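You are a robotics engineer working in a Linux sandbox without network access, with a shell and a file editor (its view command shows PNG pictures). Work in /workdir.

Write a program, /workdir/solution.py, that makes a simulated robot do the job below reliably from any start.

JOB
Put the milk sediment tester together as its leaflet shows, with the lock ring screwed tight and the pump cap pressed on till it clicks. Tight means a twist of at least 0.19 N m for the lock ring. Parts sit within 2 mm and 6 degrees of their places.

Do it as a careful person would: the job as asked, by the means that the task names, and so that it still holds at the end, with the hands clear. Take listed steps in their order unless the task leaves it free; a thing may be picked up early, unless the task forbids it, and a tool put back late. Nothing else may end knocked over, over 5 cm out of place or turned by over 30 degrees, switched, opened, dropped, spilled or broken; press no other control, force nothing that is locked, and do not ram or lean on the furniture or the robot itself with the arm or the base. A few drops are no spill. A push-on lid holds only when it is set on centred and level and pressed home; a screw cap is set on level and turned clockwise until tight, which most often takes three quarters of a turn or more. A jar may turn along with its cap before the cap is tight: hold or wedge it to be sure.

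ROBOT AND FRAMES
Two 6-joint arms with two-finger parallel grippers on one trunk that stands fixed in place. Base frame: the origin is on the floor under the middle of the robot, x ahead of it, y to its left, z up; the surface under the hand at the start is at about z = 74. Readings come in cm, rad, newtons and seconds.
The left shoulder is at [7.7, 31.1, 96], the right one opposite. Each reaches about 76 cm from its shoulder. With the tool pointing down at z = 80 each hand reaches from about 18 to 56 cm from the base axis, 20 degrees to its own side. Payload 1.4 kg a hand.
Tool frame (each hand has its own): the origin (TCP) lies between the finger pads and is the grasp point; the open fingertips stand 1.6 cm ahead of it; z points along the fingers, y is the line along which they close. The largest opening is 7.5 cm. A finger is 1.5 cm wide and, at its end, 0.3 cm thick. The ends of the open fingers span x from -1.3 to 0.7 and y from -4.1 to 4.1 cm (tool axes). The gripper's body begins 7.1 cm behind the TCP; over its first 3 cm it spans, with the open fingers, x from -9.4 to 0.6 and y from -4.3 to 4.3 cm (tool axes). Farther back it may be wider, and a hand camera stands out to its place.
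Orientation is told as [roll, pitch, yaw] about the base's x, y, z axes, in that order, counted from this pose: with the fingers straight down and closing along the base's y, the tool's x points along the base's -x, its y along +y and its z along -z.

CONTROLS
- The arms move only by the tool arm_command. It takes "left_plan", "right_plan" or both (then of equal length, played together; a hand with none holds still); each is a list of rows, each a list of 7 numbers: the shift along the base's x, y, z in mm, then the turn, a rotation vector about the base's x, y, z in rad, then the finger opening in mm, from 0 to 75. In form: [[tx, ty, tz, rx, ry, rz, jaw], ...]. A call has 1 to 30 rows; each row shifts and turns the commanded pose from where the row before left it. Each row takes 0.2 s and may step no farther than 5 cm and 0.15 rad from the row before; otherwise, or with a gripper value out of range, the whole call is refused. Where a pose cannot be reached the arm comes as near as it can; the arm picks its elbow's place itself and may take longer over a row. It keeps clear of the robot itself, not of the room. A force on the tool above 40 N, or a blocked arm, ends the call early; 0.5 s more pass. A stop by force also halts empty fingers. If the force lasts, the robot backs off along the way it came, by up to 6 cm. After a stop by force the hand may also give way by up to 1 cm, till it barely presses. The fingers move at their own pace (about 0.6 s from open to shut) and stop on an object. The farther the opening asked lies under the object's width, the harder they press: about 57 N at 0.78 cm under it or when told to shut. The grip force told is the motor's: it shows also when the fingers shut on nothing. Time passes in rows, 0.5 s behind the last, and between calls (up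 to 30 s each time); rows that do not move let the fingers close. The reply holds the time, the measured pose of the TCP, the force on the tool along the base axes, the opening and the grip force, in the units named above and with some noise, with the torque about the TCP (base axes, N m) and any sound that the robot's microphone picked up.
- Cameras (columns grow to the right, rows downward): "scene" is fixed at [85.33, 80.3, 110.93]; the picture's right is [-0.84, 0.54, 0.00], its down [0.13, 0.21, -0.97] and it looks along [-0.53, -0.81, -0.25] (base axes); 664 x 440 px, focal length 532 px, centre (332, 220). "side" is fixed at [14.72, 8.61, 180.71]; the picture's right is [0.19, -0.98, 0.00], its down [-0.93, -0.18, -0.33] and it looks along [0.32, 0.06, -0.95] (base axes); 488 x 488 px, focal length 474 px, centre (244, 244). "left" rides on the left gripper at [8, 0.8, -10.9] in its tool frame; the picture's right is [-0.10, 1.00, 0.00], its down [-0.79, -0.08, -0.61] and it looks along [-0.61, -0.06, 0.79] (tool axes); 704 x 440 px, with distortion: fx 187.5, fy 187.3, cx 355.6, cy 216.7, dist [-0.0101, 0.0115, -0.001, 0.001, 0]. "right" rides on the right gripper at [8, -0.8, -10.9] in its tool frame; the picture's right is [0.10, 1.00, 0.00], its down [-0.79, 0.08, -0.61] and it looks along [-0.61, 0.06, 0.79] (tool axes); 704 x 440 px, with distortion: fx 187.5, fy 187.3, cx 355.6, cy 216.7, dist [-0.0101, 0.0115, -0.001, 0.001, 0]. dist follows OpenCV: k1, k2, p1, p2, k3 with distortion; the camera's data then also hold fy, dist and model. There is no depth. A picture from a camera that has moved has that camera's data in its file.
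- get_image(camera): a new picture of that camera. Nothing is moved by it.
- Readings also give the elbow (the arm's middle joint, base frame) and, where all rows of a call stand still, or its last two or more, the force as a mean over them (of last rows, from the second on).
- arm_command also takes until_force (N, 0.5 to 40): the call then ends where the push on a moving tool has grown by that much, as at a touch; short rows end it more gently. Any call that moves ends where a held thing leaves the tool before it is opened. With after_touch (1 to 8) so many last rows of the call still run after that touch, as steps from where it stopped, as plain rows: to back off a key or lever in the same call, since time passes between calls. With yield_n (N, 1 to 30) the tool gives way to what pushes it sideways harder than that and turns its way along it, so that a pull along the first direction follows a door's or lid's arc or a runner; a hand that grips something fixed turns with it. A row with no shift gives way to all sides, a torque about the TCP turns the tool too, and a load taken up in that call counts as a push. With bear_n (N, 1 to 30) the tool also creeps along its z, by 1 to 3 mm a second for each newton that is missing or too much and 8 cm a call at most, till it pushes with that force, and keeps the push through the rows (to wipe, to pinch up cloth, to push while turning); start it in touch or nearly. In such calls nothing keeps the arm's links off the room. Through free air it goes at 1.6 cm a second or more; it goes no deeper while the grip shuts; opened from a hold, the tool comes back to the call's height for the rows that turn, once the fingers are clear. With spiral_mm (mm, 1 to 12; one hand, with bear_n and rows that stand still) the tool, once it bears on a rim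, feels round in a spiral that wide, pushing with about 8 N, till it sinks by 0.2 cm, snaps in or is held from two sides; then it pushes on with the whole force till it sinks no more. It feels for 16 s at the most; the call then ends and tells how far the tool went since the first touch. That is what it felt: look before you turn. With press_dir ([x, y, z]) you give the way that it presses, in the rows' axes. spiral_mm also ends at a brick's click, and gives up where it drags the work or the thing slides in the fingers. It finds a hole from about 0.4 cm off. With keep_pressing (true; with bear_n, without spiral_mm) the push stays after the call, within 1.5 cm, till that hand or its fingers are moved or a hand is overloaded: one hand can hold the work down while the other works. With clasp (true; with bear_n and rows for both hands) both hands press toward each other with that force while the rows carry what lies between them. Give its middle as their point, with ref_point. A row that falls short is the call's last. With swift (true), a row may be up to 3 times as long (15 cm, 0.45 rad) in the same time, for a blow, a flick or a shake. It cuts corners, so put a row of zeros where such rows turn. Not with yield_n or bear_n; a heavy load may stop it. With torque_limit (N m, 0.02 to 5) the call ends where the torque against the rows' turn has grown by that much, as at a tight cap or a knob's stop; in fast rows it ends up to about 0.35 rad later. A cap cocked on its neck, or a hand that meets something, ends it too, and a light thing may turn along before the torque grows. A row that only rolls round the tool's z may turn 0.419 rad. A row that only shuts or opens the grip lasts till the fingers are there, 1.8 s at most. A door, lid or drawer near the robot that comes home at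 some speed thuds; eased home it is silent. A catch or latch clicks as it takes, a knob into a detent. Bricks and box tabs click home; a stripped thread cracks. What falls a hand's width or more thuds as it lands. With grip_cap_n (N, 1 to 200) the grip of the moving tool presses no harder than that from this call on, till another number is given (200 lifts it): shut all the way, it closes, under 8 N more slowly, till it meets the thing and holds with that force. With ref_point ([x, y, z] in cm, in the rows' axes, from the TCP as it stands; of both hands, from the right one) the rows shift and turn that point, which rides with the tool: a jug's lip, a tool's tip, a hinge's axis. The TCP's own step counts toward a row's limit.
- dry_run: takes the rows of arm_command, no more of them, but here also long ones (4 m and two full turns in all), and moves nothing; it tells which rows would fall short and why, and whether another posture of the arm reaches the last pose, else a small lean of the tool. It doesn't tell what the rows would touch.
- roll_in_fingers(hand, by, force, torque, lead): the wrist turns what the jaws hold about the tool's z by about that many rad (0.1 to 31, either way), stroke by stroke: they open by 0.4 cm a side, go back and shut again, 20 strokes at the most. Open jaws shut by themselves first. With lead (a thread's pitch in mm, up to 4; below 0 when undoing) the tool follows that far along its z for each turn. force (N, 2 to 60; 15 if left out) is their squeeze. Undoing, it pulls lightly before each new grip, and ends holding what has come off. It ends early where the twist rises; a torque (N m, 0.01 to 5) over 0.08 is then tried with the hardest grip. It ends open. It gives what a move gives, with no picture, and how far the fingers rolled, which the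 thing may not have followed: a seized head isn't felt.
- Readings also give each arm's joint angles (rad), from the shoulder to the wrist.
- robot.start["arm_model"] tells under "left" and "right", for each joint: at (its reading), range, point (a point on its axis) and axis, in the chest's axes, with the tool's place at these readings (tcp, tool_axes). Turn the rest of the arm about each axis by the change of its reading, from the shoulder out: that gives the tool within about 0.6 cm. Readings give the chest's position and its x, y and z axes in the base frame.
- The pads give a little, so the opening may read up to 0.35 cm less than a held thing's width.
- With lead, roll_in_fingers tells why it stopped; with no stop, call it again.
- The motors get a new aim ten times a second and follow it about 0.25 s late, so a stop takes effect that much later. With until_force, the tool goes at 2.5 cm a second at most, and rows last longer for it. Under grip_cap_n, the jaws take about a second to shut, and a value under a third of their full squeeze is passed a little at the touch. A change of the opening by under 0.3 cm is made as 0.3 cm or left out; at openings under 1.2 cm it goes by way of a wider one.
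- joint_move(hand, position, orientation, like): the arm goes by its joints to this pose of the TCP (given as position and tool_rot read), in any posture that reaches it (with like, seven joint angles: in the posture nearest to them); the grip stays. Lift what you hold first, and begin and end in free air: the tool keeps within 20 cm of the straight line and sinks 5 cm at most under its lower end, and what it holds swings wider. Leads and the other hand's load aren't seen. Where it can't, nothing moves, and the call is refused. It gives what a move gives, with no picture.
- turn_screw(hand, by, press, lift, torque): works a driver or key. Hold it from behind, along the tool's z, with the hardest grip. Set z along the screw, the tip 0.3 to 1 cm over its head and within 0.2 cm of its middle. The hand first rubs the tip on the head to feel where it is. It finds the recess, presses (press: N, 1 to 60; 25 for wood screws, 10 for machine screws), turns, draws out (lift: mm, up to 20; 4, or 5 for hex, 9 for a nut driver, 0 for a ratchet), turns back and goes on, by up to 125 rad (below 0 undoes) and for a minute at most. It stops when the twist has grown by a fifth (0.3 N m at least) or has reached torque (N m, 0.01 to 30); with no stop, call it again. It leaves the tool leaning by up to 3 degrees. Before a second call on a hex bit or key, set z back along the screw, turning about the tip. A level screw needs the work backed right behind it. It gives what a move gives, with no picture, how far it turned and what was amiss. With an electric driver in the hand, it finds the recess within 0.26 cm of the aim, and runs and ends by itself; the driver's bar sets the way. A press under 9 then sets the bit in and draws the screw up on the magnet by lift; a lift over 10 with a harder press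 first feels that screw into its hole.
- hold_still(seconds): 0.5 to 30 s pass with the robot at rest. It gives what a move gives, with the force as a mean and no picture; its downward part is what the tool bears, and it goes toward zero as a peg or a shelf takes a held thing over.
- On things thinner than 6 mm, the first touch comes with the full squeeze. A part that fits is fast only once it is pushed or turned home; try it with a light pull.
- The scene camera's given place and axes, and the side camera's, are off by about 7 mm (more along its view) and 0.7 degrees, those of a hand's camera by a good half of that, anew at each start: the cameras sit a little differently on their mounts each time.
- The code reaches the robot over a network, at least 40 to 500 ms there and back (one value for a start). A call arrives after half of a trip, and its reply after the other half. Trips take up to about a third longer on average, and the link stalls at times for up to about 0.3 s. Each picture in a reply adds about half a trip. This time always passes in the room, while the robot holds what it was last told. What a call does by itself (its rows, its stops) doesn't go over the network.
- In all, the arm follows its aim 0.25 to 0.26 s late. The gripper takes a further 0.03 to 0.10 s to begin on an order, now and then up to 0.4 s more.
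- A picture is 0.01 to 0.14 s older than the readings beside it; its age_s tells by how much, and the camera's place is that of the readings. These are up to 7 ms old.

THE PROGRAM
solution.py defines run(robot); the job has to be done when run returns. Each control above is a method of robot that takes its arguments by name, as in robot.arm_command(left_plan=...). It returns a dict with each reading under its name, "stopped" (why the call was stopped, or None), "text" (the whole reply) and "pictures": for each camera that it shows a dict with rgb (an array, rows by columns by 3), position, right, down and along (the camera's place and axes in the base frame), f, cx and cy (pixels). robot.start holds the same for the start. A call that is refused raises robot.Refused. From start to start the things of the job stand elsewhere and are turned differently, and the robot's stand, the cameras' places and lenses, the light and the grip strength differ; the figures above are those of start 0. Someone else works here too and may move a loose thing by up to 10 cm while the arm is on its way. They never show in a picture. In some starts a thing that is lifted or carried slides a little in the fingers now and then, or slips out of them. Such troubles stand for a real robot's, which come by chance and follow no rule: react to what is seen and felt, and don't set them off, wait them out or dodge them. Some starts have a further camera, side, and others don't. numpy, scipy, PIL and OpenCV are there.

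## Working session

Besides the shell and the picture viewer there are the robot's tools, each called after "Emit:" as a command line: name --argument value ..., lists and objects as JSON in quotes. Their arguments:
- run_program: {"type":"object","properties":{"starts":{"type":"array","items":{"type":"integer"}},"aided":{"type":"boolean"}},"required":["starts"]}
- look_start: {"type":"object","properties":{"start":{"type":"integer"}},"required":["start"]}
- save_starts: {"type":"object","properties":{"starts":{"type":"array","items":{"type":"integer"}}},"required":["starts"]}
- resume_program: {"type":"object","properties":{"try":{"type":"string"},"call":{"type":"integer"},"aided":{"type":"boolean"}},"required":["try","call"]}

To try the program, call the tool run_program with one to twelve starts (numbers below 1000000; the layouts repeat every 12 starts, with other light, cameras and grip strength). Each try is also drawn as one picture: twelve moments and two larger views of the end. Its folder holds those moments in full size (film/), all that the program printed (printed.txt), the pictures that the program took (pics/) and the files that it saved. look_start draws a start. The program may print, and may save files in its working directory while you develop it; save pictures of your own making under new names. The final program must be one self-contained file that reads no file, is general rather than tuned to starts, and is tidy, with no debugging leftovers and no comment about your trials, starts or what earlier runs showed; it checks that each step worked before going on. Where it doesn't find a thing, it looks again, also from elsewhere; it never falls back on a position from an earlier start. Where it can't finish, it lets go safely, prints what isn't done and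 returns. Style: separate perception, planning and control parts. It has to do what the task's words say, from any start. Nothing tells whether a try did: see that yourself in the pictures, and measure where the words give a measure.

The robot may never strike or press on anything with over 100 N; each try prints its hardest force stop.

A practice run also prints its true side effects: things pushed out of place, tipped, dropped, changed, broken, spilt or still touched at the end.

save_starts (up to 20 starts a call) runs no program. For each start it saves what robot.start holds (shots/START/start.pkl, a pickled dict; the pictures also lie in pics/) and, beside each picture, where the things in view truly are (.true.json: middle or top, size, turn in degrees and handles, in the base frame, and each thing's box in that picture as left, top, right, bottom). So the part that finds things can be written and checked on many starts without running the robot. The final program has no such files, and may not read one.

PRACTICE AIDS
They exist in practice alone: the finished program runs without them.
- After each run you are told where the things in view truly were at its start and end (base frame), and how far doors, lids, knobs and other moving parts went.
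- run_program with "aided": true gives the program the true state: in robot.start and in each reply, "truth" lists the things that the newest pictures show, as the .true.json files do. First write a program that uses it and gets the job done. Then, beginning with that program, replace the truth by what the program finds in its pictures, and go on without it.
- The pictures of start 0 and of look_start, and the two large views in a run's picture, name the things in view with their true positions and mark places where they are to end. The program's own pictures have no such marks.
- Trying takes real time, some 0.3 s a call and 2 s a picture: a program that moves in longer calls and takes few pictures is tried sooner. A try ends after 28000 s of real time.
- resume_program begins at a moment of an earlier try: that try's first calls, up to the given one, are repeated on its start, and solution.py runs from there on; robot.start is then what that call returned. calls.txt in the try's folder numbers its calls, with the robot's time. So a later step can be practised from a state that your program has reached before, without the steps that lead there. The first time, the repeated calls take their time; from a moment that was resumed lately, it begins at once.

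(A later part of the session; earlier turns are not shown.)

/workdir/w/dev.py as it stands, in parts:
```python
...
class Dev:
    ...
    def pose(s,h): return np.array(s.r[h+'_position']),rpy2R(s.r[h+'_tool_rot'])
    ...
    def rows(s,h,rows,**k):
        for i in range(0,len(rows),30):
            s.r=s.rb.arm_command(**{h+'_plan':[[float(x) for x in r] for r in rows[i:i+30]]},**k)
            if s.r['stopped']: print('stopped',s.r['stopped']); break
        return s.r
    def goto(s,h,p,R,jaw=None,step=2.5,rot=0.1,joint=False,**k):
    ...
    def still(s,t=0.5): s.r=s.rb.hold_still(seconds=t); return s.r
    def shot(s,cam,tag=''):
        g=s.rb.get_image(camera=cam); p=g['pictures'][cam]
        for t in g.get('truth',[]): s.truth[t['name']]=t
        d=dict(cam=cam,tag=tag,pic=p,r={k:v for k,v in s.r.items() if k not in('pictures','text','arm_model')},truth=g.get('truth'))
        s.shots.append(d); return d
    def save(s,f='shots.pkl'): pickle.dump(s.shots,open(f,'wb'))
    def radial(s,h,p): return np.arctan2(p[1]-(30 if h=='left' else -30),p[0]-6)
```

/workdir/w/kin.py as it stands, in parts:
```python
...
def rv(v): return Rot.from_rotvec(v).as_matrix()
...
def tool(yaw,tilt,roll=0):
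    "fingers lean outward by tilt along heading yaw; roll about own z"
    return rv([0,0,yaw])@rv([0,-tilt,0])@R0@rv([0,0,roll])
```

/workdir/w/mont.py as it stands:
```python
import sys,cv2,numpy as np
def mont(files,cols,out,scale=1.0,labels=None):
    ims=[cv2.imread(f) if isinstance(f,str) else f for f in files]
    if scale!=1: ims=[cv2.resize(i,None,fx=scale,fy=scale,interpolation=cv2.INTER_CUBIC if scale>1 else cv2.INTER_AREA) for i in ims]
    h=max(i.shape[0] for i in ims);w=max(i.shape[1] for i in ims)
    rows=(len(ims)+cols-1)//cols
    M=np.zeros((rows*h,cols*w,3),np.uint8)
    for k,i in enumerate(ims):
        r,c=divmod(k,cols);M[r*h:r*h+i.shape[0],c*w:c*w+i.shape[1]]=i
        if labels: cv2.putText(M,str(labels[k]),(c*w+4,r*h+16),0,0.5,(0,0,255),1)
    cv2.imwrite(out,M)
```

```bash
cd /workdir; cat w/lib.py w/kin.py w/dev.py w/geo1.py; cat solution.py
```

```text
import glob,pickle,sys
sys.path.insert(0,'/workdir/w')
for _f in sorted(glob.glob('/workdir/src/*.py')): exec(compile(open(_f).read(),_f,'exec'))
from mont import mont
np.set_printoptions(precision=2,suppress=True,linewidth=200)
def zoomv(v,c,half,outlines=(),out=480,gam=0.75,found=False):
    "virtual upright pinhole view centred on c"
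    c=np.array(c,float);z=c-v.pose.p;dist=norm(z);z=z/dist;x=unit(np.cross(z,UP));V=np.array([x,np.cross(z,x),z]).T
    f=out/2/(half/dist);g=(np.arange(out)-out/2)/f
    D=np.stack([*np.meshgrid(g,g),np.ones((out,out))],-1)@V.T
    uv=v.project(v.pose.p+D*10).astype(np.float32)
    im=cv2.remap(v.rgb[:,:,::-1].copy(),uv,None,cv2.INTER_CUBIC);im=(255*(im/255.)**gam).astype(np.uint8)
    for o in outlines:
        if o.view is not v or not len(o.points): continue
        P=(o.place()[0]-v.pose.p)@V
        for a in P[:,:2]/P[:,2:]*f+out/2: cv2.circle(im,tuple(np.round(a*4).clip(-1e5,1e5).astype(int).tolist()),4,(0,0,255),-1,cv2.LINE_AA,2)
    return im
def overlay(v,outlines,k=1.4):
    im=cv2.resize(v.rgb[:,:,::-1],None,fx=k,fy=k,interpolation=cv2.INTER_CUBIC)
    for o in outlines:
        if o.view is v and len(o.points):
            for a in (o.place()[1]+.5)*k-.5: cv2.circle(im,tuple(np.round(a*4).astype(int).tolist()),3,(0,0,255),-1,cv2.LINE_AA,2)
    return im[::-1,::-1].copy()
def labelstats(outs,names):
    "per edge label: least-squares offset outward (dr) and up (dz), in mm"
    acc={}
    for o in outs:
        X,uv,n=o.place();m=o.misses();P=o.points.copy();sh=o.body.shape
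        if isinstance(sh,Group): P=P-np.array([sh.members[int(l//100)][1] for l in o.label])
        rad=P*[1,1,0];t=o.tangents
        rad=unit(rad-(rad*t).sum(1,keepdims=True)*t)
        rad[o.label%100==60]=unit(P-UP*(sh.ball[1] if getattr(sh,'ball',None) else 0))[o.label%100==60]
        A=np.stack([((o.view.project(X+0.01*d@o.body.pose.R.T)-uv)*n).sum(1)/0.01 for d in (rad,np.tile(UP,(len(P),1)))],1)
        w=o.trust/(1+(m/0.7)**2)**2
        for l in np.unique(o.label):
            k=o.label==l;acc.setdefault((names.get(id(sh),'?'),int(l)),[]).append(np.c_[A[k],m[k],w[k],o.trust[k]/o.weight[k]])
    for key,a in sorted(acc.items()):
        a=np.vstack(a);A=a[:,:2]*np.sqrt(a[:,3:4]);x=np.linalg.solve(A.T@A+np.eye(2)*100,A.T@(a[:,2]*np.sqrt(a[:,3])))
        r=a[:,2]-a[:,:2]@x
        print(key,len(a),'dr,dz mm',x*10,'mad px %.2f'%np.median(np.abs(r)),'trust %.2f'%a[:,4].mean())
NAMES={id(v):k for k,v in list(globals().items()) if isinstance(v,(Turned,Group))}
import numpy as np, pickle
from scipy.spatial.transform import Rotation as Rot
R0=np.diag([-1.,1,-1])
def rv(v): return Rot.from_rotvec(v).as_matrix()
def logr(R): return Rot.from_matrix(R).as_rotvec()
def rpy2R(r): return Rot.from_euler('xyz',r).as_matrix()@R0
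class Arm:
    def __init__(s,m,chest=(0,0,96)):
        k=[0,1,3,4,5,6]
        s.at=np.array(m['at'])[k]; s.rng=np.array(m['range'])[k]
        s.pt=np.array(m['point'])[k]+chest; s.ax=np.array(m['axis'])[k]; s.ax/=np.linalg.norm(s.ax,axis=1)[:,None]
        s.tcp=np.array(m['tcp'])+chest; 
        u,_,v=np.linalg.svd(np.array(m['tool_axes']).T); s.R=u@v
    def fk(s,q,jac=False):
        R=np.eye(3);t=np.zeros(3);A=[];P=[]
        for i in range(6):
            A.append(R@s.ax[i]);P.append(R@s.pt[i]+t)
            Q=rv(s.ax[i]*(q[i]-s.at[i]))
            t=t+R@(s.pt[i]-Q@s.pt[i]);R=R@Q
        p=R@s.tcp+t;Rt=R@s.R
        if jac:
            A=np.array(A);P=np.array(P)
            return p,Rt,np.vstack([np.cross(A,p-P).T,A.T]),P
        return p,Rt
    def ik(s,p,R,q=None,n=60):
        q=s.at.copy() if q is None else np.array(q,float)
        W=np.array([1,1,1,20,20,20.])
        for _ in range(n):
            a,b,J,_p=s.fk(q,True)
            e=np.r_[p-a,logr(R@b.T)]*W
            if np.linalg.norm(e)<1e-3: break
            J=J*W[:,None]
            d=np.linalg.solve(J.T@J+0.5*np.eye(6),J.T@e)
            d*=min(1,0.4/np.abs(d).max())
            q=np.clip(q+d,s.rng[:,0],s.rng[:,1])
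        return q,np.linalg.norm(e)
def tool(yaw,tilt,roll=0):
    "fingers lean outward by tilt along heading yaw; roll about own z"
    return rv([0,0,yaw])@rv([0,-tilt,0])@R0@rv([0,0,roll])
import sys,pickle,time
sys.path.insert(0,'/workdir/w')
from kin import *
np.set_printoptions(precision=2,suppress=True,linewidth=200)
class Dev:
    def __init__(s,robot):
        s.rb=robot; s.r=robot.start; s.shots=[]; s.jaw={h:s.r[h+'_opening']*10 for h in('left','right')}
        am=robot.start.get('arm_model') or pickle.load(open('/workdir/shots/5/start.pkl','rb'))['arm_model']
        s.arm={h:Arm(am[h]) for h in('left','right')}
        s.truth={t['name']:t for t in robot.start.get('truth',[])}
    def pose(s,h): return np.array(s.r[h+'_position']),rpy2R(s.r[h+'_tool_rot'])
    def q(s,h): return np.array(s.r[h+'_joint angles'])[[0,1,3,4,5,6]]
    def rows(s,h,rows,**k):
        for i in range(0,len(rows),30):
            s.r=s.rb.arm_command(**{h+'_plan':[[float(x) for x in r] for r in rows[i:i+30]]},**k)
            if s.r['stopped']: print('stopped',s.r['stopped']); break
        return s.r
    def goto(s,h,p,R,jaw=None,step=2.5,rot=0.1,joint=False,**k):
        if jaw is not None: s.jaw[h]=jaw
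        s.jaw[h]=min(75,s.jaw[h])
        p0,Ra=s.pose(h); p=np.array(p,float)
        if joint:
            a=s.arm[h];q0=s.q(h);q1,e=a.ik(p,R,q0)
            if e>0.1: print('unreach',p,e); return False
            n=int(max(np.linalg.norm(p-p0)/step,np.abs(q1-q0).max()/rot*1.5,2))+1
            P=[(p0,Ra)]+[a.fk(q0+(q1-q0)*t) for t in np.linspace(0,1,n+1)[1:-1]]+[(p,R)]
            rows=[[*((b[0]-a_[0])*10),*logr(b[1]@a_[1].T),s.jaw[h]] for a_,b in zip(P,P[1:])]
        else:
            w=logr(R@Ra.T); n=int(max(np.linalg.norm(p-p0)/step,np.linalg.norm(w)/rot))+1
            rows=[[*((p-p0)*10/n),*(w/n),s.jaw[h]]]*n
        s.rows(h,rows,**k); return True
    def still(s,t=0.5): s.r=s.rb.hold_still(seconds=t); return s.r
    def shot(s,cam,tag=''):
        g=s.rb.get_image(camera=cam); p=g['pictures'][cam]
        for t in g.get('truth',[]): s.truth[t['name']]=t
        d=dict(cam=cam,tag=tag,pic=p,r={k:v for k,v in s.r.items() if k not in('pictures','text','arm_model')},truth=g.get('truth'))
        s.shots.append(d); return d
    def save(s,f='shots.pkl'): pickle.dump(s.shots,open(f,'wb'))
    def radial(s,h,p): return np.arctan2(p[1]-(30 if h=='left' else -30),p[0]-6)
from lib import *
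S=pickle.load(open('/workdir/runs/004_start5/shots.pkl','rb'));o=pickle.load(open('/workdir/runs/004_start5/reg.pkl','rb'))
V=[]
for i,s in enumerate(S):
    v=View(s['pic']);v.pose=Pose(o['C'][i],o['R'][i]);v.i=i
    h=s['cam'];T=v.pose@(v.told.inverse@Pose(s['r'][h+'_position'],rot([0,0,s['r'][h+'_tool_rot'][2]])@rot([0,s['r'][h+'_tool_rot'][1],0])@rot([s['r'][h+'_tool_rot'][0],0,0])@TOOL_DOWN))
    v.blockers=[Body(Convex(np.array([(.8,g*3.5,1.6),(-.7,g*3.5,1.6),(.8,g*4.3,1.6),(.8,g*6.3,-5),(.8,g*6.3,-7),(.8,g*3.5,-7),(-9,g*3.5,-5),(-9,g*5,-7)])),T) for g in(1,-1)]+[Body(Convex(box_corners((-9,-4.5,-20),(.8,4.5,-6.3))),T)]
    if (o['ci']==i).sum()>60: V.append(v)
foot=Body(FOOT,Pose((52,-10,74))).believe([1,1,1e-3],[1e-4,1e-4,.1]);tray=Body(TRAY,foot.pose@TRAY_BESIDE_FOOT).believe([1,1,1e-3],[1e-4,1e-4,.1])
B=[foot,tray]+[Body(s,Pose(p)).believe([1,1,1e-3],1e-4) for s,p in[(INSERT,(61.4,-13.3,74)),(SIEVE,(50.4,4.3,76.2)),(SEAL,(53.7,13.7,74)),(PAD,(42.8,4.2,76.2)),(BARREL,(54.9,-35.5,74)),(LOCK,(39.8,-15.3,74))]]
a=heading_of(deg(99+180));a=heading_of(deg(-81))
B.append(Body(CAP,Pose(np.array([44.7,-28.2,76.45])-4.05*a,rot_between(UP,a))).believe(.5,.1))
outs=fit(V,B,B,(4,3,2,2))
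outs=[x for x in outs if norm(x.body.pose.p-x.view.pose.p)<28]
for b in B: print(NAMES[id(b.shape)],b.pose.p,np.degrees(rot_vector(b.pose.R)))
labelstats(outs,NAMES)
W={v.i:v for v in V}
mont([zoomv(W[i],B[k].pose.apply(UP*z),h,outs,500) for i,k,z,h in[(10,0,3,10),(30,1,1,11),(11,1,1,10),(20,8,4,5.5),(23,6,5,6),(17,6,5,6),(17,8,4,5.5),(14,2,1,3)]],4,'/workdir/w/a.png')
import sys; sys.path.insert(0,'/workdir/w')
from dev import *
D=np.radians
OFF={'right':(np.array([-.2,-.18,-.3]),rv(D([.3,-.1,.4]))),'left':(np.array([0,.7,-.88]),rv(D([2.2,1.5,-1.8])))}
CAM=np.array([8,0,-10.9])
def run(robot):
    d=Dev(robot); T={k:np.array(v['centre']) for k,v in d.truth.items()}
    def go(h,p,R,**k): return d.goto(h,np.array(p)-OFF[h][0],OFF[h][1].T@R,**k)
    def job(h,n,cz,tilt,dy,w,cap):
        o='left' if h=='right' else 'right'; sg=1 if h=='right' else -1
        c=T[n].copy(); y=d.radial(h,c)+D(dy); R=tool(y,D(tilt)); c[2]=cz
        p=c-0.3*np.array([np.cos(y),np.sin(y),0])-R@[.6,0,1.6]
        go(h,p+[0,0,14],R,jaw=min(75,w+20),joint=True);go(h,p+[0,0,3],R);go(h,p,R,step=.7);go(h,p,R);d.still();d.shot(h,n+' pre')
        r=d.rows(h,[[0,0,0,0,0,0,0]]*3,grip_cap_n=cap);d.jaw[h]=0;r=d.still(1)
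        print(n,r[h+'_opening'],r[h+'_finger_force']);d.shot(h,n+' grip')
        go(h,p+[0,0,3],R,step=1);go(h,p+[0,0,15],R);d.still();d.shot(h,n+' up');print(d.truth[n],d.r[h+'_opening'])
        P=np.array([42,-2*sg,95]);
        d.goto(h,P+[-3,-6*sg,0],tool(sg*D(50),D(tilt+10)),joint=True)
        Rv=tool(-sg*D(55),D(50));d.goto(o,np.array([43,7*sg,95 if n!='tester barrel' else 91])-Rv@CAM,Rv,jaw=10,joint=True)
        for e in ((0,25,50,70) if n!='tester barrel' else (0,20,40)):
            d.goto(h,P+([0,0,0] if n!='tester barrel' else [-1,-4*np.sin(D(e))*1.5,4]),tool(sg*D(62),D(tilt+e)),joint=True);d.still();d.shot(o,n)
        d.goto(h,P+[-3,-6*sg,0],tool(sg*D(50),D(tilt+10)),joint=True)
        d.goto(o,[33,32*sg,98],tool(0,D(20)),joint=True)
        go(h,p+[0,0,15],R,joint=True);go(h,p+[0,0,2],R);go(h,p+[0,0,.05],R,step=.5);d.still()
        d.jaw[h]=min(75,w+20);d.rows(h,[[0,0,0,0,0,0,d.jaw[h]]]);go(h,p+[0,0,15],R);d.shot(h,n+' back');print(d.truth[n]);d.save()
    job('right','lock ring',76.5,15,0,58,15)
    job('right','drain insert',75.3,30,-35,45,8)
    job('right','tester barrel',81.5,25,0,40,10)
    job('left','seal ring',74.4,20,0,45,3)
    job('left','sieve disc',76.5,22,20,35,5)
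    job('left','filter pad',76.2,20,0,34,3)
```

```bash
cd /workdir; cat w/sfm.py w/kba.py w/reg.py w/mont.py; ls start0/pics; cat start0/pics/000_right.json; ls shots/0/pics
```

```text
import sys; sys.path.insert(0,'/workdir/w')
from kin import *
import cv2, scipy.sparse as sp
from scipy.sparse.linalg import spsolve
np.set_printoptions(precision=2,suppress=True,linewidth=200)
def K(p): return np.array([[p['f'],0,p['cx']],[0,p.get('fy',p['f']),p['cy']],[0,0,1.]])
def camR(p):
    u,_,v=np.linalg.svd(np.array([p['right'],p['down'],p['along']]).T); return u@v
def norm(p,uv): 
    return cv2.undistortPointsIter(np.array(uv,float).reshape(-1,1,2),K(p),np.array(p.get('dist',np.zeros(5))),None,None,(3,30,1e-9)).reshape(-1,2)
def gmask(S,cam):
    I=np.array([s['pic']['rgb'].mean(2) for s in S if s['cam']==cam])
    m=np.zeros(I.shape[1:],np.uint8)
    cv2.fillPoly(m,[np.array([(300,180),(320,270),(390,270),(395,175),(420,180),(505,280),(470,350),(435,440),(270,440),(240,350),(200,290)])],1)
    return m
def feats(S):
    sift=cv2.SIFT_create(3000,contrastThreshold=0.015)
    F=[]
    for s in S:
        g=cv2.cvtColor(s['pic']['rgb'],cv2.COLOR_RGB2GRAY)
        m=gmask([s],s['cam']) if s['cam'] in('left','right') else np.zeros(g.shape,np.uint8)
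        k,d=sift.detectAndCompute(g,255*(1-m))
        d=np.sqrt(d/d.sum(1,keepdims=True))
        uv=np.array([x.pt for x in k])-0.25
        F.append((uv,norm(s['pic'],uv),d))
    return F
def tracks(S,F):
    par={}
    def find(a):
        while par.setdefault(a,a)!=a: par[a]=par[par[a]];a=par[a]
        return a
    for i in range(len(S)):
        for j in range(i):
            D=F[i][2]@F[j][2].T
            b=D.argmax(1);best=D.max(1);D2=np.partition(D,-2,axis=1)[:,-2]
            ok=(np.sqrt(2-2*best.clip(max=1))<0.75*np.sqrt(2-2*D2))&(D.argmax(0)[b]==np.arange(len(b)))
            a=np.nonzero(ok)[0];b=b[ok]
            if len(a)<20: continue
            E,m=cv2.findEssentialMat(F[i][1][a],F[j][1][b],np.eye(3),cv2.USAC_MAGSAC,0.999,1/187)
            if m is None or m.sum()<18: continue
            for x,y in zip(a[m.ravel()>0],b[m.ravel()>0]): par[find((i,x))]=find((j,y))
    T={}
    for a in list(par): T.setdefault(find(a),[]).append(a)
    return [t for t in T.values() if len(t)>=3 and len({a[0] for a in t})==len(t)]
def tri(C,R,obs):
    A=np.zeros((3,3));b=np.zeros(3)
    for i,n in obs:
        d=R[i]@np.r_[n,1];d/=np.linalg.norm(d);M=np.eye(3)-np.outer(d,d);A+=M;b+=M@C[i]
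    return np.linalg.solve(A+1e-9*np.eye(3),b)
def skew(v):
    z=np.zeros(len(v));return np.array([[z,-v[:,2],v[:,1]],[v[:,2],z,-v[:,0]],[-v[:,1],v[:,0],z]]).transpose(2,0,1)
def ba(C,R,X,ci,pi,n,f,C0,R0_,sig=(1.0,0.08),its=10,c=1.0,fix=None):
    nc=len(C);lam=1e-4
    for it in range(its):
        d=X[pi]-C[ci];Pc=np.einsum('nji,nj->ni',R[ci],d);z=Pc[:,2].clip(1)
        e=(Pc[:,:2]/z[:,None]-n)*f[:,None]
        w=1/np.sqrt(1+(e**2).sum(1)/c**2)*(Pc[:,2]>1)/0.3
        Jp=np.zeros((len(z),2,3));Jp[:,0,0]=Jp[:,1,1]=1/z;Jp[:,:,2]=-Pc[:,:2]/z[:,None]**2
        Jp=(Jp*(f*w)[:,None,None])@R[ci].transpose(0,2,1)
        J=np.concatenate([-Jp,Jp@skew(d),Jp],2)
        cols=np.concatenate([ci[:,None]*6+np.arange(6),nc*6+pi[:,None]*3+np.arange(3)],1)
        Js=sp.csr_matrix((J.ravel(),(np.repeat(np.arange(2*len(z)),9),np.repeat(cols,2,0).ravel())),shape=(2*len(z),nc*6+3*len(X)))
        H=(Js.T@Js);g=Js.T@(e*w[:,None]).ravel()
        pw=np.r_[np.tile([sig[0]**-2]*3+[sig[1]**-2]*3,nc),np.full(3*len(X),1e-4)]
        pe=np.r_[np.c_[C-C0,Rot.from_matrix(R@R0_.transpose(0,2,1)).as_rotvec()].ravel(),np.zeros(3*len(X))]
        if fix:
            for k,(x,s_) in fix.items():
                pw[nc*6+3*k:nc*6+3*k+3]=s_**-2.;pe[nc*6+3*k:nc*6+3*k+3]=X[k]-x
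        H=(H+sp.diags(pw)).tocsr();g=g+pw*pe
        m=nc*6;A=H[:m,:m].toarray();B=H[:m,m:];Dm=H[m:,m:].tobsr((3,3));Di=sp.bsr_matrix((np.linalg.inv(Dm.data),Dm.indices,Dm.indptr))
        BD=B@Di;dc=-np.linalg.solve(A-(BD@B.T).toarray(),g[:m]-BD@g[m:]);dx=-Di@(g[m:]+B.T@dc)
        dc=dc.reshape(-1,6);C=C+dc[:,:3];R=Rot.from_rotvec(dc[:,3:]).as_matrix()@R;X=X+dx.reshape(-1,3)
    return C,R,X,np.linalg.norm(e,axis=1)
def solve(S):
    F=feats(S);T=tracks(S,F)
    C0=np.array([s['pic']['position'] for s in S]);Rr=np.array([camR(s['pic']) for s in S]);C,R=C0.copy(),Rr.copy()
    fs=np.array([s['pic']['f'] for s in S])
    for c,thr in((8,40),(3,10),(1,3),(0.5,1.5)):
        X=[];ci=[];pi=[];n=[]
        for t in T:
            o=[(i,F[i][1][k]) for i,k in t];x=tri(C,R,o)
            P=np.array([R[i].T@(x-C[i]) for i,_ in o])
            if P[:,2].min()<3 or np.linalg.norm(x-C[o[0][0]])>400: continue
            er=np.linalg.norm(P[:,:2]/P[:,2:]-[a for _,a in o],axis=1)*187
            if np.median(er)>thr: continue
            for i,a in o: ci.append(i);pi.append(len(X));n.append(a)
            X.append(x)
        ci=np.array(ci);pi=np.array(pi);n=np.array(n)
        C,R,X,e=ba(C,R,np.array(X),ci,pi,n,fs[ci],C0,Rr,c=c)
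        print(len(T),len(X),np.median(e),np.bincount(ci,minlength=len(S)).min())
    return dict(C=C,R=R,X=X,ci=ci,pi=pi,n=n,e=e,C0=C0,R0=Rr)
if __name__=='__main__':
    S=pickle.load(open(sys.argv[1]+'/shots.pkl','rb'));o=solve(S);pickle.dump(o,open(sys.argv[1]+'/ba.pkl','wb'))
    for i,s in enumerate(S): print(i,s['cam'],(o['ci']==i).sum(),o['C'][i]-o['C0'][i],np.degrees(logr(o['R'][i]@o['R0'][i].T)),s['r'][s['cam']+'_joint angles'])
import sys; sys.path.insert(0,'/workdir/w')
from sfm import *
am=pickle.load(open('/workdir/shots/5/start.pkl','rb'))['arm_model'];A={h:Arm(am[h]) for h in am}
NP=18
SIG=np.array([0.03]*6+[0.3]*3+[0.006]*3+[1e-6,0.002,0.002,0.01,0.01,0.01])
def kjac(s):
    h=s['cam'];r=s['r'];q=np.array(r[h+'_joint angles'])[[0,1,3,4,5,6]]
    a,b,J,P=A[h].fk(q,True);ax=J[3:].T;C=np.array(s['pic']['position']);R=camR(s['pic'])
    ms=[(1.0,(P[1]+P[2])/2,1),(1.0,(P[2]+P[3])/2,2),(0.4,P[3],2),(0.4,P[4],4),(0.7,a+b@[-4,0,-10],5)]
    tau=np.array([sum(m*9.8*np.cross(x-P[j],[0,0,-1])@ax[j]/100 for m,x,l in ms if l>=j) for j in range(6)])
    Jq=np.vstack([np.cross(ax,C-P).T,ax.T]);Z=np.zeros((3,3))
    return np.hstack([Jq,np.block([[R,Z],[Z,R]]),Jq*tau]),ax,P,tau
def pred(s,y,kj):
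    _,ax,P,tau=kj;C=np.array(s['pic']['position']);R=camR(s['pic']);dq=y[:6]+y[12:]*tau
    C=C+R@y[6:9];R=R@rv(y[9:12])
    for j in range(5,-1,-1):
        Q=rv(ax[j]*dq[j]);C=P[j]+Q@(C-P[j]);R=Q@R
    return C,R
def kba(S,o,its=8,sig=(0.05,0.002),SIG=SIG):
    C,R,X,ci,pi,n=[o[k] for k in('C','R','X','ci','pi','n')];f=np.array([s['pic']['f'] for s in S])[ci]
    KJ=[kjac(s) for s in S];th=np.zeros((2,NP));nc=len(S);hi=[int(s['cam']=='left') for s in S]
    for it in range(its):
        d=X[pi]-C[ci];Pc=np.einsum('nji,nj->ni',R[ci],d);z=Pc[:,2].clip(1)
        e=(Pc[:,:2]/z[:,None]-n)*f[:,None]
        w=1/np.sqrt(1+(e**2).sum(1)/0.25)*(Pc[:,2]>1)/0.3
        Jp=np.zeros((len(z),2,3));Jp[:,0,0]=Jp[:,1,1]=1/z;Jp[:,:,2]=-Pc[:,:2]/z[:,None]**2
        Jp=(Jp*(f*w)[:,None,None])@R[ci].transpose(0,2,1)
        J=np.concatenate([-Jp,Jp@skew(d),Jp],2)
        cols=np.concatenate([ci[:,None]*6+np.arange(6),nc*6+pi[:,None]*3+np.arange(3)],1)
        Js=sp.csr_matrix((J.ravel(),(np.repeat(np.arange(2*len(z)),9),np.repeat(cols,2,0).ravel())),shape=(2*len(z),nc*6+3*len(X)))
        H=(Js.T@Js+1e-4*sp.eye(Js.shape[1])).tocsr();g=Js.T@(e*w[:,None]).ravel()
        m=nc*6;B=H[:m,m:];Dm=H[m:,m:].tobsr((3,3));Di=sp.bsr_matrix((np.linalg.inv(Dm.data),Dm.indices,Dm.indptr))
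        BD=B@Di;Hh=np.zeros((m+2*NP,)*2);gg=np.zeros(m+2*NP)
        Hh[:m,:m]=H[:m,:m].toarray()-(BD@B.T).toarray();gg[:m]=g[:m]-BD@g[m:]
        W=np.repeat(sig,3)**-1.;dev=[]
        for i,s in enumerate(S):
            c,r=pred(s,th[hi[i]],KJ[i]);ee=np.r_[C[i]-c,logr(R[i]@r.T)];dev.append(ee)
            Jm=np.hstack([np.eye(6),-KJ[i][0]])*W[:,None];ix=np.r_[6*i:6*i+6,m+hi[i]*NP:m+hi[i]*NP+NP]
            Hh[np.ix_(ix,ix)]+=Jm.T@Jm;gg[ix]+=Jm.T@(ee*W)
        pw=np.tile(SIG,2)**-2;Hh[m:,m:]+=np.diag(pw);gg[m:]+=pw*th.ravel()
        dd=-np.linalg.solve(Hh,gg);dc=dd[:m];dx=-Di@(g[m:]+B.T@dc);th=th+dd[m:].reshape(2,-1)
        dc=dc.reshape(-1,6);C=C+dc[:,:3];R=Rot.from_rotvec(dc[:,3:]).as_matrix()@R;X=X+dx.reshape(-1,3)
    return dict(o,C=C,R=R,X=X,th=th,e=np.linalg.norm(e,axis=1),dev=np.array(dev),sd=np.sqrt(np.diag(np.linalg.inv(Hh)))[m:].reshape(2,-1))
def proj(p,C,R,X):
    return cv2.projectPoints((np.array(X,float).reshape(-1,3)-C)@R,np.zeros(3),np.zeros(3),K(p),np.array(p.get('dist',np.zeros(5))))[0].reshape(-1,2)
def circ(c,r,z,n=90):
    t=np.linspace(0,2*np.pi,n);return np.c_[c[0]+r*np.cos(t),c[1]+r*np.sin(t),0*t+z]
def zoom(s,C,R,c,half,curves=(),out=500):
    "virtual pinhole view centred on c"
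    z=c-C;dist=np.linalg.norm(z);z=z/dist;x=np.cross(z,[0,0,1]);x/=np.linalg.norm(x);y=np.cross(z,x);V=np.array([x,y,z]).T
    f=out/2/(half/dist);g=(np.arange(out)-out/2)/f
    D=np.stack([*np.meshgrid(g,g),np.ones((out,out))],-1).reshape(-1,3)@V.T
    uv=proj(s['pic'],C,R,C+D).reshape(out,out,2).astype(np.float32)
    im=cv2.remap(s['pic']['rgb'][:,:,::-1].copy(),uv[...,0],uv[...,1],cv2.INTER_CUBIC)
    for cv in curves:
        P=(cv-C)@V;u=P[:,:2]/P[:,2:]*f+out/2
        for a in u: cv2.circle(im,tuple(np.round(a).astype(int)),1,(0,0,255),-1)
    return im
if __name__=='__main__':
    run=sys.argv[1];S=pickle.load(open(run+'/shots.pkl','rb'));o=kba(S,pickle.load(open(run+'/ba.pkl','rb')));pickle.dump(o,open(run+'/kba.pkl','wb'))
    print(np.median(o['e']),o['dev'].std(0)*[10,10,10,57,57,57])
    for y in (*o['th'],*o['sd']): print(np.degrees(y[:6]),y[6:9],np.degrees(y[9:12]),np.degrees(y[12:]))
import sys; sys.path.insert(0,'/workdir/w')
from kba import *
from scipy.optimize import minimize
from scipy.ndimage import map_coordinates
def fproj(p,C,R,X):
    P=(X-C)@R;z=np.maximum(P[...,2],0.5);x=P[...,0]/z;y=P[...,1]/z
    k1,k2,p1,p2,k3=p.get('dist',np.zeros(5));r2=np.minimum(x*x+y*y,6);k=1+r2*(k1+r2*k2)
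    return np.stack([p['f']*(x*k+2*p1*x*y+p2*(r2+2*x*x))+p['cx'],p.get('fy',p['f'])*(y*k+p1*(r2+2*y*y)+2*p2*x*y)+p['cy']],-1)
def grads(s,sg):
    I=cv2.GaussianBlur(np.sqrt(s['pic']['rgb'].astype(np.float32)),(0,0),sg)
    return cv2.Sobel(I,-1,1,0)/8,cv2.Sobel(I,-1,0,1)/8
def samp(G,uv):
    sh=uv.shape[:-1];u=uv.reshape(-1,2).astype(np.float32);n=len(u);pad=(-n)%1000
    u=np.r_[u,np.zeros((pad,2),np.float32)].reshape(-1,1000,2)
    return cv2.remap(G,u[...,0],u[...,1],cv2.INTER_LINEAR).reshape(-1,3)[:n].reshape(*sh,3)
def score(S,o,G,views,cs,rs,n=24):
    t=np.arange(n)*2*np.pi/n;tot=0
    for i in views:
      for r in rs:
        X=cs[:,None]+r*np.c_[np.cos(t),np.sin(t),0*t]
        uv=fproj(S[i]['pic'],o['C'][i],o['R'][i],X);T=np.roll(uv,1,1)-np.roll(uv,-1,1);T/=np.linalg.norm(T,axis=-1,keepdims=True)+1e-9
        g=np.linalg.norm(samp(G[i][0],uv)*T[...,1:]-samp(G[i][1],uv)*T[...,:1],axis=-1)
        tot=tot+np.sqrt(g).mean(1)
    return tot/len(views)/len(rs)
def umeyama(A,B,scale=True):
    a=A-A.mean(0);b=B-B.mean(0);u,s,v=np.linalg.svd(b.T@a);D=np.diag([1,1,np.linalg.det(u@v)]);R=u@D@v;k=(s*np.diag(D)).sum()/(a*a).sum() if scale else 1
    return k,R,B.mean(0)-k*R@A.mean(0)
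def register(S,o,truth):
    G=[grads(s,1.5) for s in S];G1=[grads(s,0.7) for s in S];Aa=[];B=[]
    for n,rs,dz in [('drain insert',[2.22,1.85],0),('lock ring',[2.85,2.0],0),('seal ring',[2.22,1.82],0),('filter pad',[1.68],0),('sieve disc',[1.73],0),('tester barrel',[2.22,1.3],-9.2)]:
        t=truth[n];c=np.array([*t['centre'][:2],t['foot_top_z'][1]+dz]);V=[]
        if t['tilt']>2: continue
        for i,s in enumerate(S):
            if s['cam'] not in('left','right'): continue
            u=fproj(s['pic'],o['C'][i],o['R'][i],c);d=c-o['C'][i]
            if (o['ci']==i).sum()>60 and 60<u[0]<640 and 30<u[1]<230 and not(u[1]>165 and 220<u[0]<480) and np.linalg.norm(d)<36 and d@o['R'][i][:,2]>3 and -d[2]/np.linalg.norm(d)>0.35: V.append(i)
        if len(V)<2: continue
        g=np.arange(-2.4,2.41,0.2);cs=c+np.stack(np.meshgrid(g,g,g),-1).reshape(-1,3)
        b=cs[score(S,o,G,V,cs,rs).argmax()]
        for st in(0.06,0.02):
            g=np.arange(-5,6)*st;cs=b+np.stack(np.meshgrid(g,g,g),-1).reshape(-1,3);sc=score(S,o,G1,V,cs,rs,48);b=cs[sc.argmax()]
        print(n,len(V),b-c,sc.max());Aa.append(b);B.append(c)
    return np.array(Aa),np.array(B)
if __name__=='__main__':
    run=sys.argv[1];S=pickle.load(open(run+'/shots.pkl','rb'));o=pickle.load(open(run+'/kba.pkl','rb'))
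    truth={t['name']:t for s in S[::-1] for t in s['truth']}
    Aa,B=register(S,o,truth);k,R,t=umeyama(Aa,B);print(k,np.degrees(logr(R)),t,(k*Aa@R.T+t-B)*10)
    o['C']=k*o['C']@R.T+t;o['X']=k*o['X']@R.T+t;o['R']=R@o['R'];pickle.dump(o,open(run+'/reg.pkl','wb'))
    for i in range(0,len(S),3):
        s=S[i];h=s['cam'];dR=o['R'][i]@o['R0'][i].T;p=np.array(s['r'][h+'_position'])
        print(i,h,o['C'][i]-o['C0'][i],np.degrees(logr(dR)),o['C'][i]+dR@(p-o['C0'][i])-p)
import sys,cv2,numpy as np
def mont(files,cols,out,scale=1.0,labels=None):
    ims=[cv2.imread(f) if isinstance(f,str) else f for f in files]
    if scale!=1: ims=[cv2.resize(i,None,fx=scale,fy=scale,interpolation=cv2.INTER_CUBIC if scale>1 else cv2.INTER_AREA) for i in ims]
    h=max(i.shape[0] for i in ims);w=max(i.shape[1] for i in ims)
    rows=(len(ims)+cols-1)//cols
    M=np.zeros((rows*h,cols*w,3),np.uint8)
    for k,i in enumerate(ims):
        r,c=divmod(k,cols);M[r*h:r*h+i.shape[0],c*w:c*w+i.shape[1]]=i
        if labels: cv2.putText(M,str(labels[k]),(c*w+4,r*h+16),0,0.5,(0,0,255),1)
    cv2.imwrite(out,M)
000_left.json
000_left.png
000_right.json
000_right.png
000_scene.json
000_scene.png
000_side.json
000_side.png
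{"position": [23.21, -12.75, 109.21], "right": [-0.1, 0.995, 0.0034], "down": [0.7858, 0.0769, 0.6138], "along": [0.6104, 0.0641, -0.7895], "f": 187.5, "cx": 355.6, "cy": 216.7, "fy": 187.3, "dist": [-0.0101, 0.0115, -0.001, 0.001, 0], "model": "radial", "age_s": 0.041}000_left.json
000_left.png
000_left.true.json
000_right.json
000_right.png
000_right.true.json
000_scene.json
000_scene.png
000_scene.true.json
000_side.json
000_side.png
000_side.true.json
```

View /workdir/start0/pics/000_scene.png

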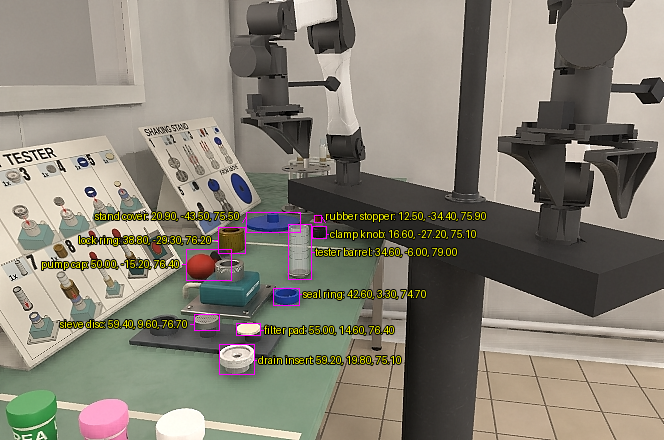

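View /workdir/w/a.png

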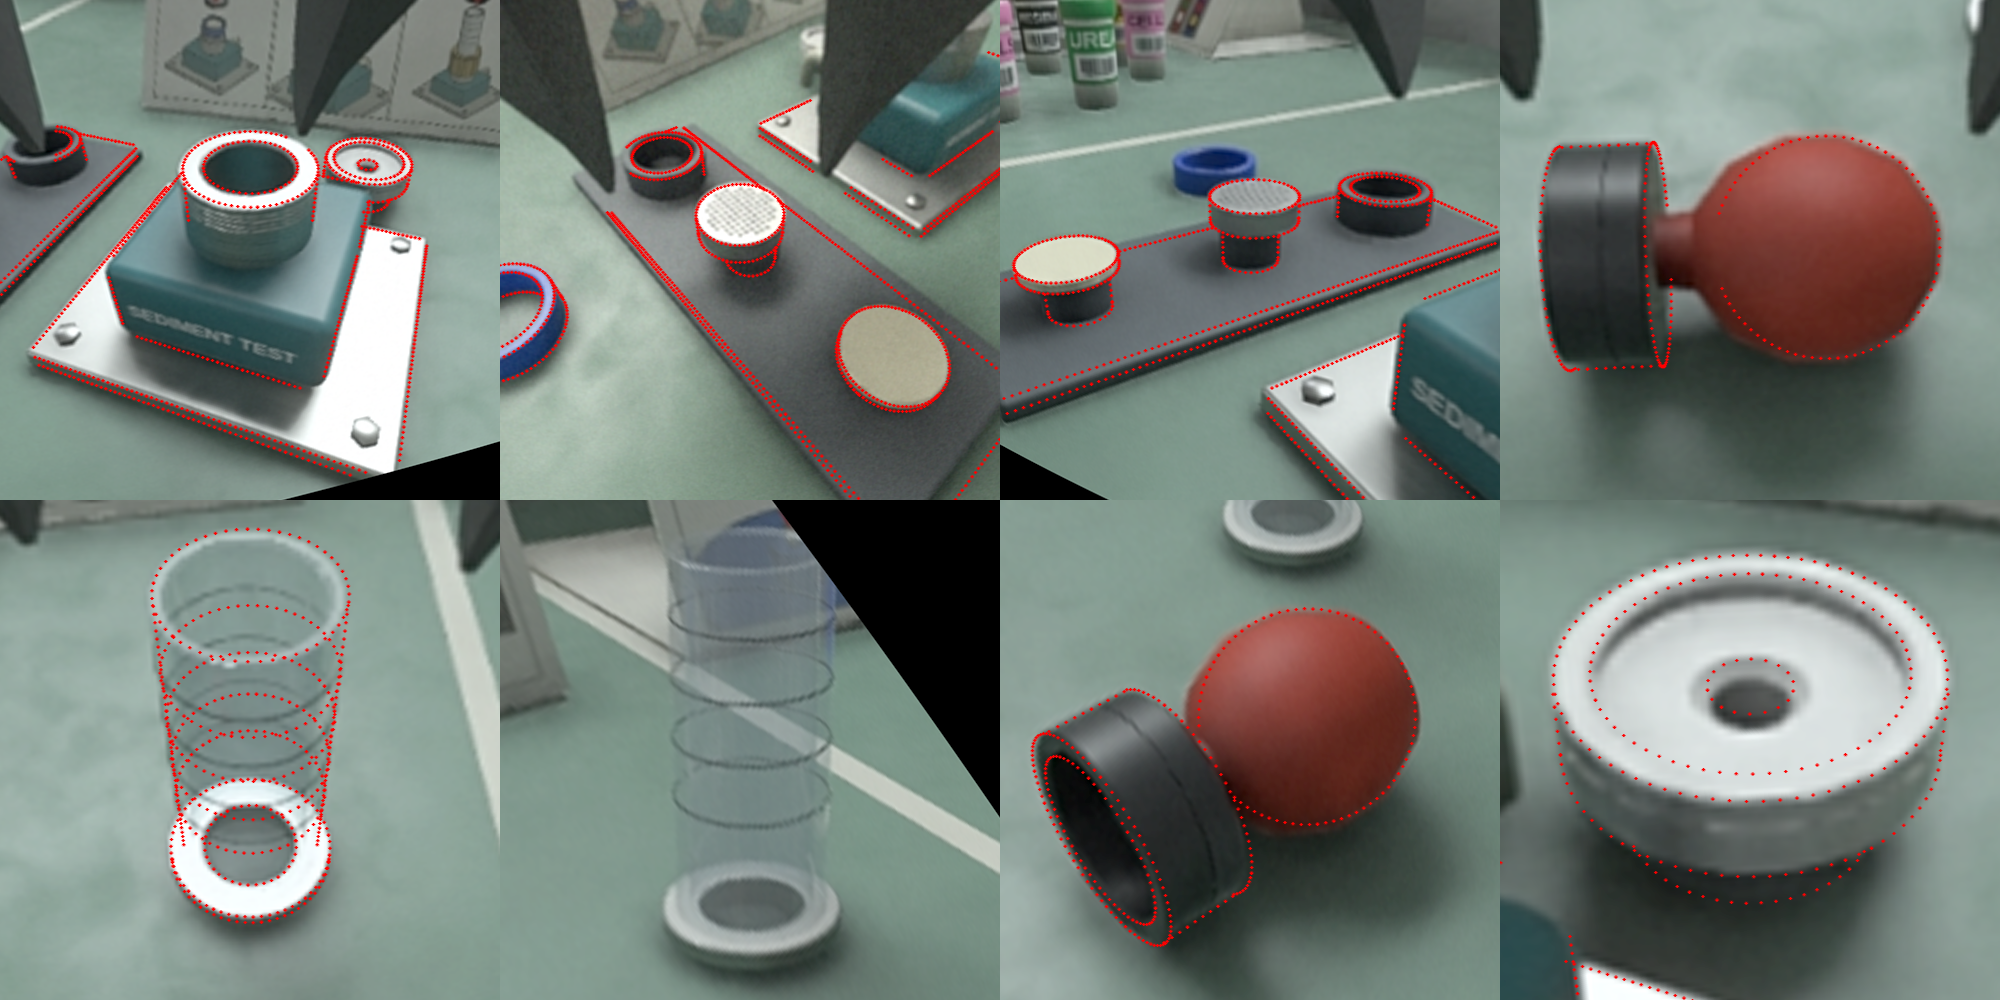

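```bash
cd /workdir; cat > w/mech.py <<'EOF'
import sys; sys.path.insert(0,'/workdir/w')
from dev import *
D=np.radians
OFF={'right':(np.array([-.2,-.18,-.3]),rv(D([.3,-.1,.4]))),'left':(np.array([0,.7,-.88]),rv(D([2.2,1.5,-1.8])))}
BASE=np.array([52.0,-10.0])
class M(Dev):
    def go(s,h,p,R,**k): return s.goto(h,np.array(p)-OFF[h][0],OFF[h][1].T@R,**k)
    def now(s,h):
        p,R=s.pose(h);return p+OFF[h][0],OFF[h][1]@R
    def see(s,h,n,tag=''):
        s.shot(h,tag or n);t=s.truth[n];return np.array([*t['centre']]),t
    def shift(s,h,d,n=1,**k):
        return s.rows(h,[[*(np.array(d)*10/n),0,0,0,s.jaw[h]]]*n,**k)
    def pick(s,h,n,cz,tilt,dy,w,cap,out=0.3,shut=0):
        c,_=s.see(h,n); y=s.radial(h,c)+D(dy); R=tool(y,D(tilt)); c[2]=cz
        p=c-out*np.array([np.cos(y),np.sin(y),0])-R@[.6,0,1.6]
        s.go(h,p+[0,0,14],R,jaw=min(75,w+20),joint=True);s.go(h,p+[0,0,3],R);s.go(h,p,R,step=.7);s.still();s.go(h,p,R);s.still();s.shot(h,n+' pre')
        s.rows(h,[[0,0,0,0,0,0,shut]]*3,grip_cap_n=cap);s.jaw[h]=shut;r=s.still(1)
        print(n,'grip',r[h+'_opening'],r[h+'_finger_force'],s.now(h)[0]-p)
        s.shift(h,[0,0,3],3);s.shift(h,[0,0,10],4);s.still();c,t=s.see(h,n);print(' up',c,t['tilt'],s.r[h+'_opening'])
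    def over(s,h,n,z,tilt,dy=0,xy=BASE,high=4):
        c,t=s.see(h,n);p,R=s.now(h);o=R.T@(c-p);R=tool(s.radial(h,xy)+D(dy),D(tilt));g=np.r_[xy,z]
        s.go(h,g+[0,0,high]-R@o,R,joint=True);s.go(h,g-R@o,R,step=1)
        s.servo(h,n,g)
    def servo(s,h,n,g):
        for k in range(7):
            s.still();c,t=s.see(h,n);e=g-c
            if np.abs(e[:2]).max()<.04 and abs(e[2])<.15: break
            s.shift(h,e*.9)
        print(' servo',k,c,t['tilt'])
    def down(s,h,n,dz,st=.2):
        for k in range(int(round(dz/st))):
            s.shift(h,[0,0,-st]);s.still();c,t=s.see(h,n);print('  dn',c,t['tilt'],s.pose(h)[0],s.r[h+'_mean force'],s.r[h+'_opening'])
    def release(s,h,n,w):
        s.jaw[h]=w;s.rows(h,[[0,0,0,0,0,0,w]]);s.still();s.shift(h,[0,0,6],4);s.still();c,t=s.see(h,n,n+' placed');print(' placed',c,t['tilt'],t['foot_top_z'])
EOF
cat > solution.py <<'EOF'
import sys; sys.path.insert(0,'/workdir/w')
from mech import *
def run(robot):
    d=M(robot);h='right'
    n='drain insert';d.pick(h,n,75.5,30,-35,45,8);d.over(h,n,81.5+1.15,30);d.down(h,n,2.1,.3);d.release(h,n,60)
    n='sieve disc';d.pick(h,n,76.65,28,0,35,5);d.over(h,n,82.5+.5,28);d.down(h,n,.8);d.release(h,n,50)
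    d.save()
EOF
```

```text
(no output)
```

Emit:
run_program --starts '[5]' --aided true

```text
start 5: the program crashed; ended at 27 s after 19 calls; force stops 0; side effects: none; picture: runs/008_start5/film.png
truly, at the start (base frame, cm): drain insert middle [61.4, -13.3, 75.1], turned 22.0 degrees; sieve disc middle [50.4, 4.3, 76.7], turned -92.0 degrees; seal ring middle [53.7, 13.7, 74.7], turned 133.0 degrees; filter pad middle [42.8, 4.2, 76.4], turned -89.0 degrees; tester barrel middle [54.9, -35.5, 79.0], turned -140.0 degrees; lock ring middle [39.8, -15.3, 76.2], turned 7.0 degrees; pump cap middle [44.7, -28.2, 76.4], turned 99.0 degrees; test sample middle [39.0, 41.0, 78.0], turned -90.0 degrees; test sample middle [39.0, 33.5, 78.0], turned -90.0 degrees; test sample middle [39.0, 48.5, 78.0], turned -90.0 degrees; test sample middle [46.5, 41.0, 78.0], turned -90.0 degrees; test sample middle [46.5, 33.5, 78.0], turned -90.0 degrees; test sample middle [46.5, 48.5, 78.0], turned -90.0 degrees; test sample middle [54.0, 33.5, 78.0], turned -90.0 degrees; test sample middle [54.0, 48.5, 78.0], turned -90.0 degrees; clamp knob middle [46.0, -52.5, 75.1], turned -90.0 degrees
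truly, at the end (base frame, cm): drain insert middle [63.1, -19.3, 75.1], turned 23.0 degrees; sieve disc middle [50.4, 4.3, 76.7], turned -92.0 degrees; seal ring middle [53.7, 13.7, 74.7], turned 133.0 degrees; filter pad middle [42.8, 4.2, 76.4], turned -89.0 degrees; tester barrel middle [54.9, -35.5, 79.0], turned -140.0 degrees; lock ring middle [39.8, -15.3, 76.2], turned 7.0 degrees; pump cap middle [44.7, -28.2, 76.4], turned 99.0 degrees; test sample middle [39.0, 41.0, 78.0], turned -90.0 degrees; test sample middle [39.0, 33.5, 78.0], turned -90.0 degrees; test sample middle [39.0, 48.5, 78.0], turned -90.0 degrees; test sample middle [46.5, 41.0, 78.0], turned -90.0 degrees; test sample middle [46.5, 33.5, 78.0], turned -90.0 degrees; test sample middle [46.5, 48.5, 78.0], turned -90.0 degrees; test sample middle [54.0, 33.5, 78.0], turned -90.0 degrees; test sample middle [54.0, 48.5, 78.0], turned -90.0 degrees; leaflet middle [78.3, -16.3, 87.3], turned -82.0 degrees
unreach [ 61.05 -12.94  91.49] 1.089514331874871
drain insert grip 0.0 33.6 [-0.02 -0.04 -0.32]
 up [ 63.1 -19.3  75.1] 0 0.0
Traceback (most recent call last):
  File "solution.py", line 5, in run
    n='drain insert';d.pick(h,n,75.5,30,-35,45,8);d.over(h,n,81.5+1.15,30);d.down(h,n,2.1,.3);d.release(h,n,60)
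                                                  ~~~~~~^^^^^^^^^^^^^^^^^^
  File "/workdir/w/mech.py", line 24, in over
    s.servo(h,n,g)
    ~~~~~~~^^^^^^^
  File "/workdir/w/mech.py", line 29, in servo
    s.shift(h,e*.9)
    ~~~~~~~^^^^^^^^
  File "/workdir/w/mech.py", line 13, in shift
    return s.rows(h,[[*(np.array(d)*10/n),0,0,0,s.jaw[h]]]*n,**k)
           ~~~~~~^^^^^^^^^^^^^^^^^^^^^^^^^^^^^^^^^^^^^^^^^^^^^^^^
  File "/workdir/w/dev.py", line 15, in rows
    s.r=s.rb.arm_command(**{h+'_plan':[[float(x) for x in r] for r in rows[i:i+30]]},**k)
        ~~~~~~~~~~~~~~~~^^^^^^^^^^^^^^^^^^^^^^^^^^^^^^^^^^^^^^^^^^^^^^^^^^^^^^^^^^^^^^^^^
Refused: row 1 steps farther than a row can; nothing moved
```

```bash
cd /workdir; python - <<'EOF'
s=open('w/mech.py').read()
old=s[s.index("        c,_=s.see(h,n); y="):s.index("        s.rows(h,[[0,0,0,0,0,0,shut]]")]
new='''        for hgt in (11,5,5,2.5):
            c,_=s.see(h,n); y=s.radial(h,c)+D(dy); R=tool(y,D(tilt)); c[2]=cz
            p=c-out*np.array([np.cos(y),np.sin(y),0])-R@[.6,0,1.6]
            s.go(h,p+[0,0,hgt],R,jaw=min(75,w+20),joint=hgt>10)
        s.go(h,p,R,step=.7);s.still();s.shift(h,p-s.now(h)[0]);s.still();s.shot(h,n+' pre')
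'''
open('w/mech.py','w').write(s.replace(old,new))
EOF
sed -i 's/75.5,30,-35,45,8);d.over(h,n,81.5+1.15,30)/75.5,35,-25,45,8);d.over(h,n,81.5+1.15,35)/' solution.py
```

```text
(no output)
```

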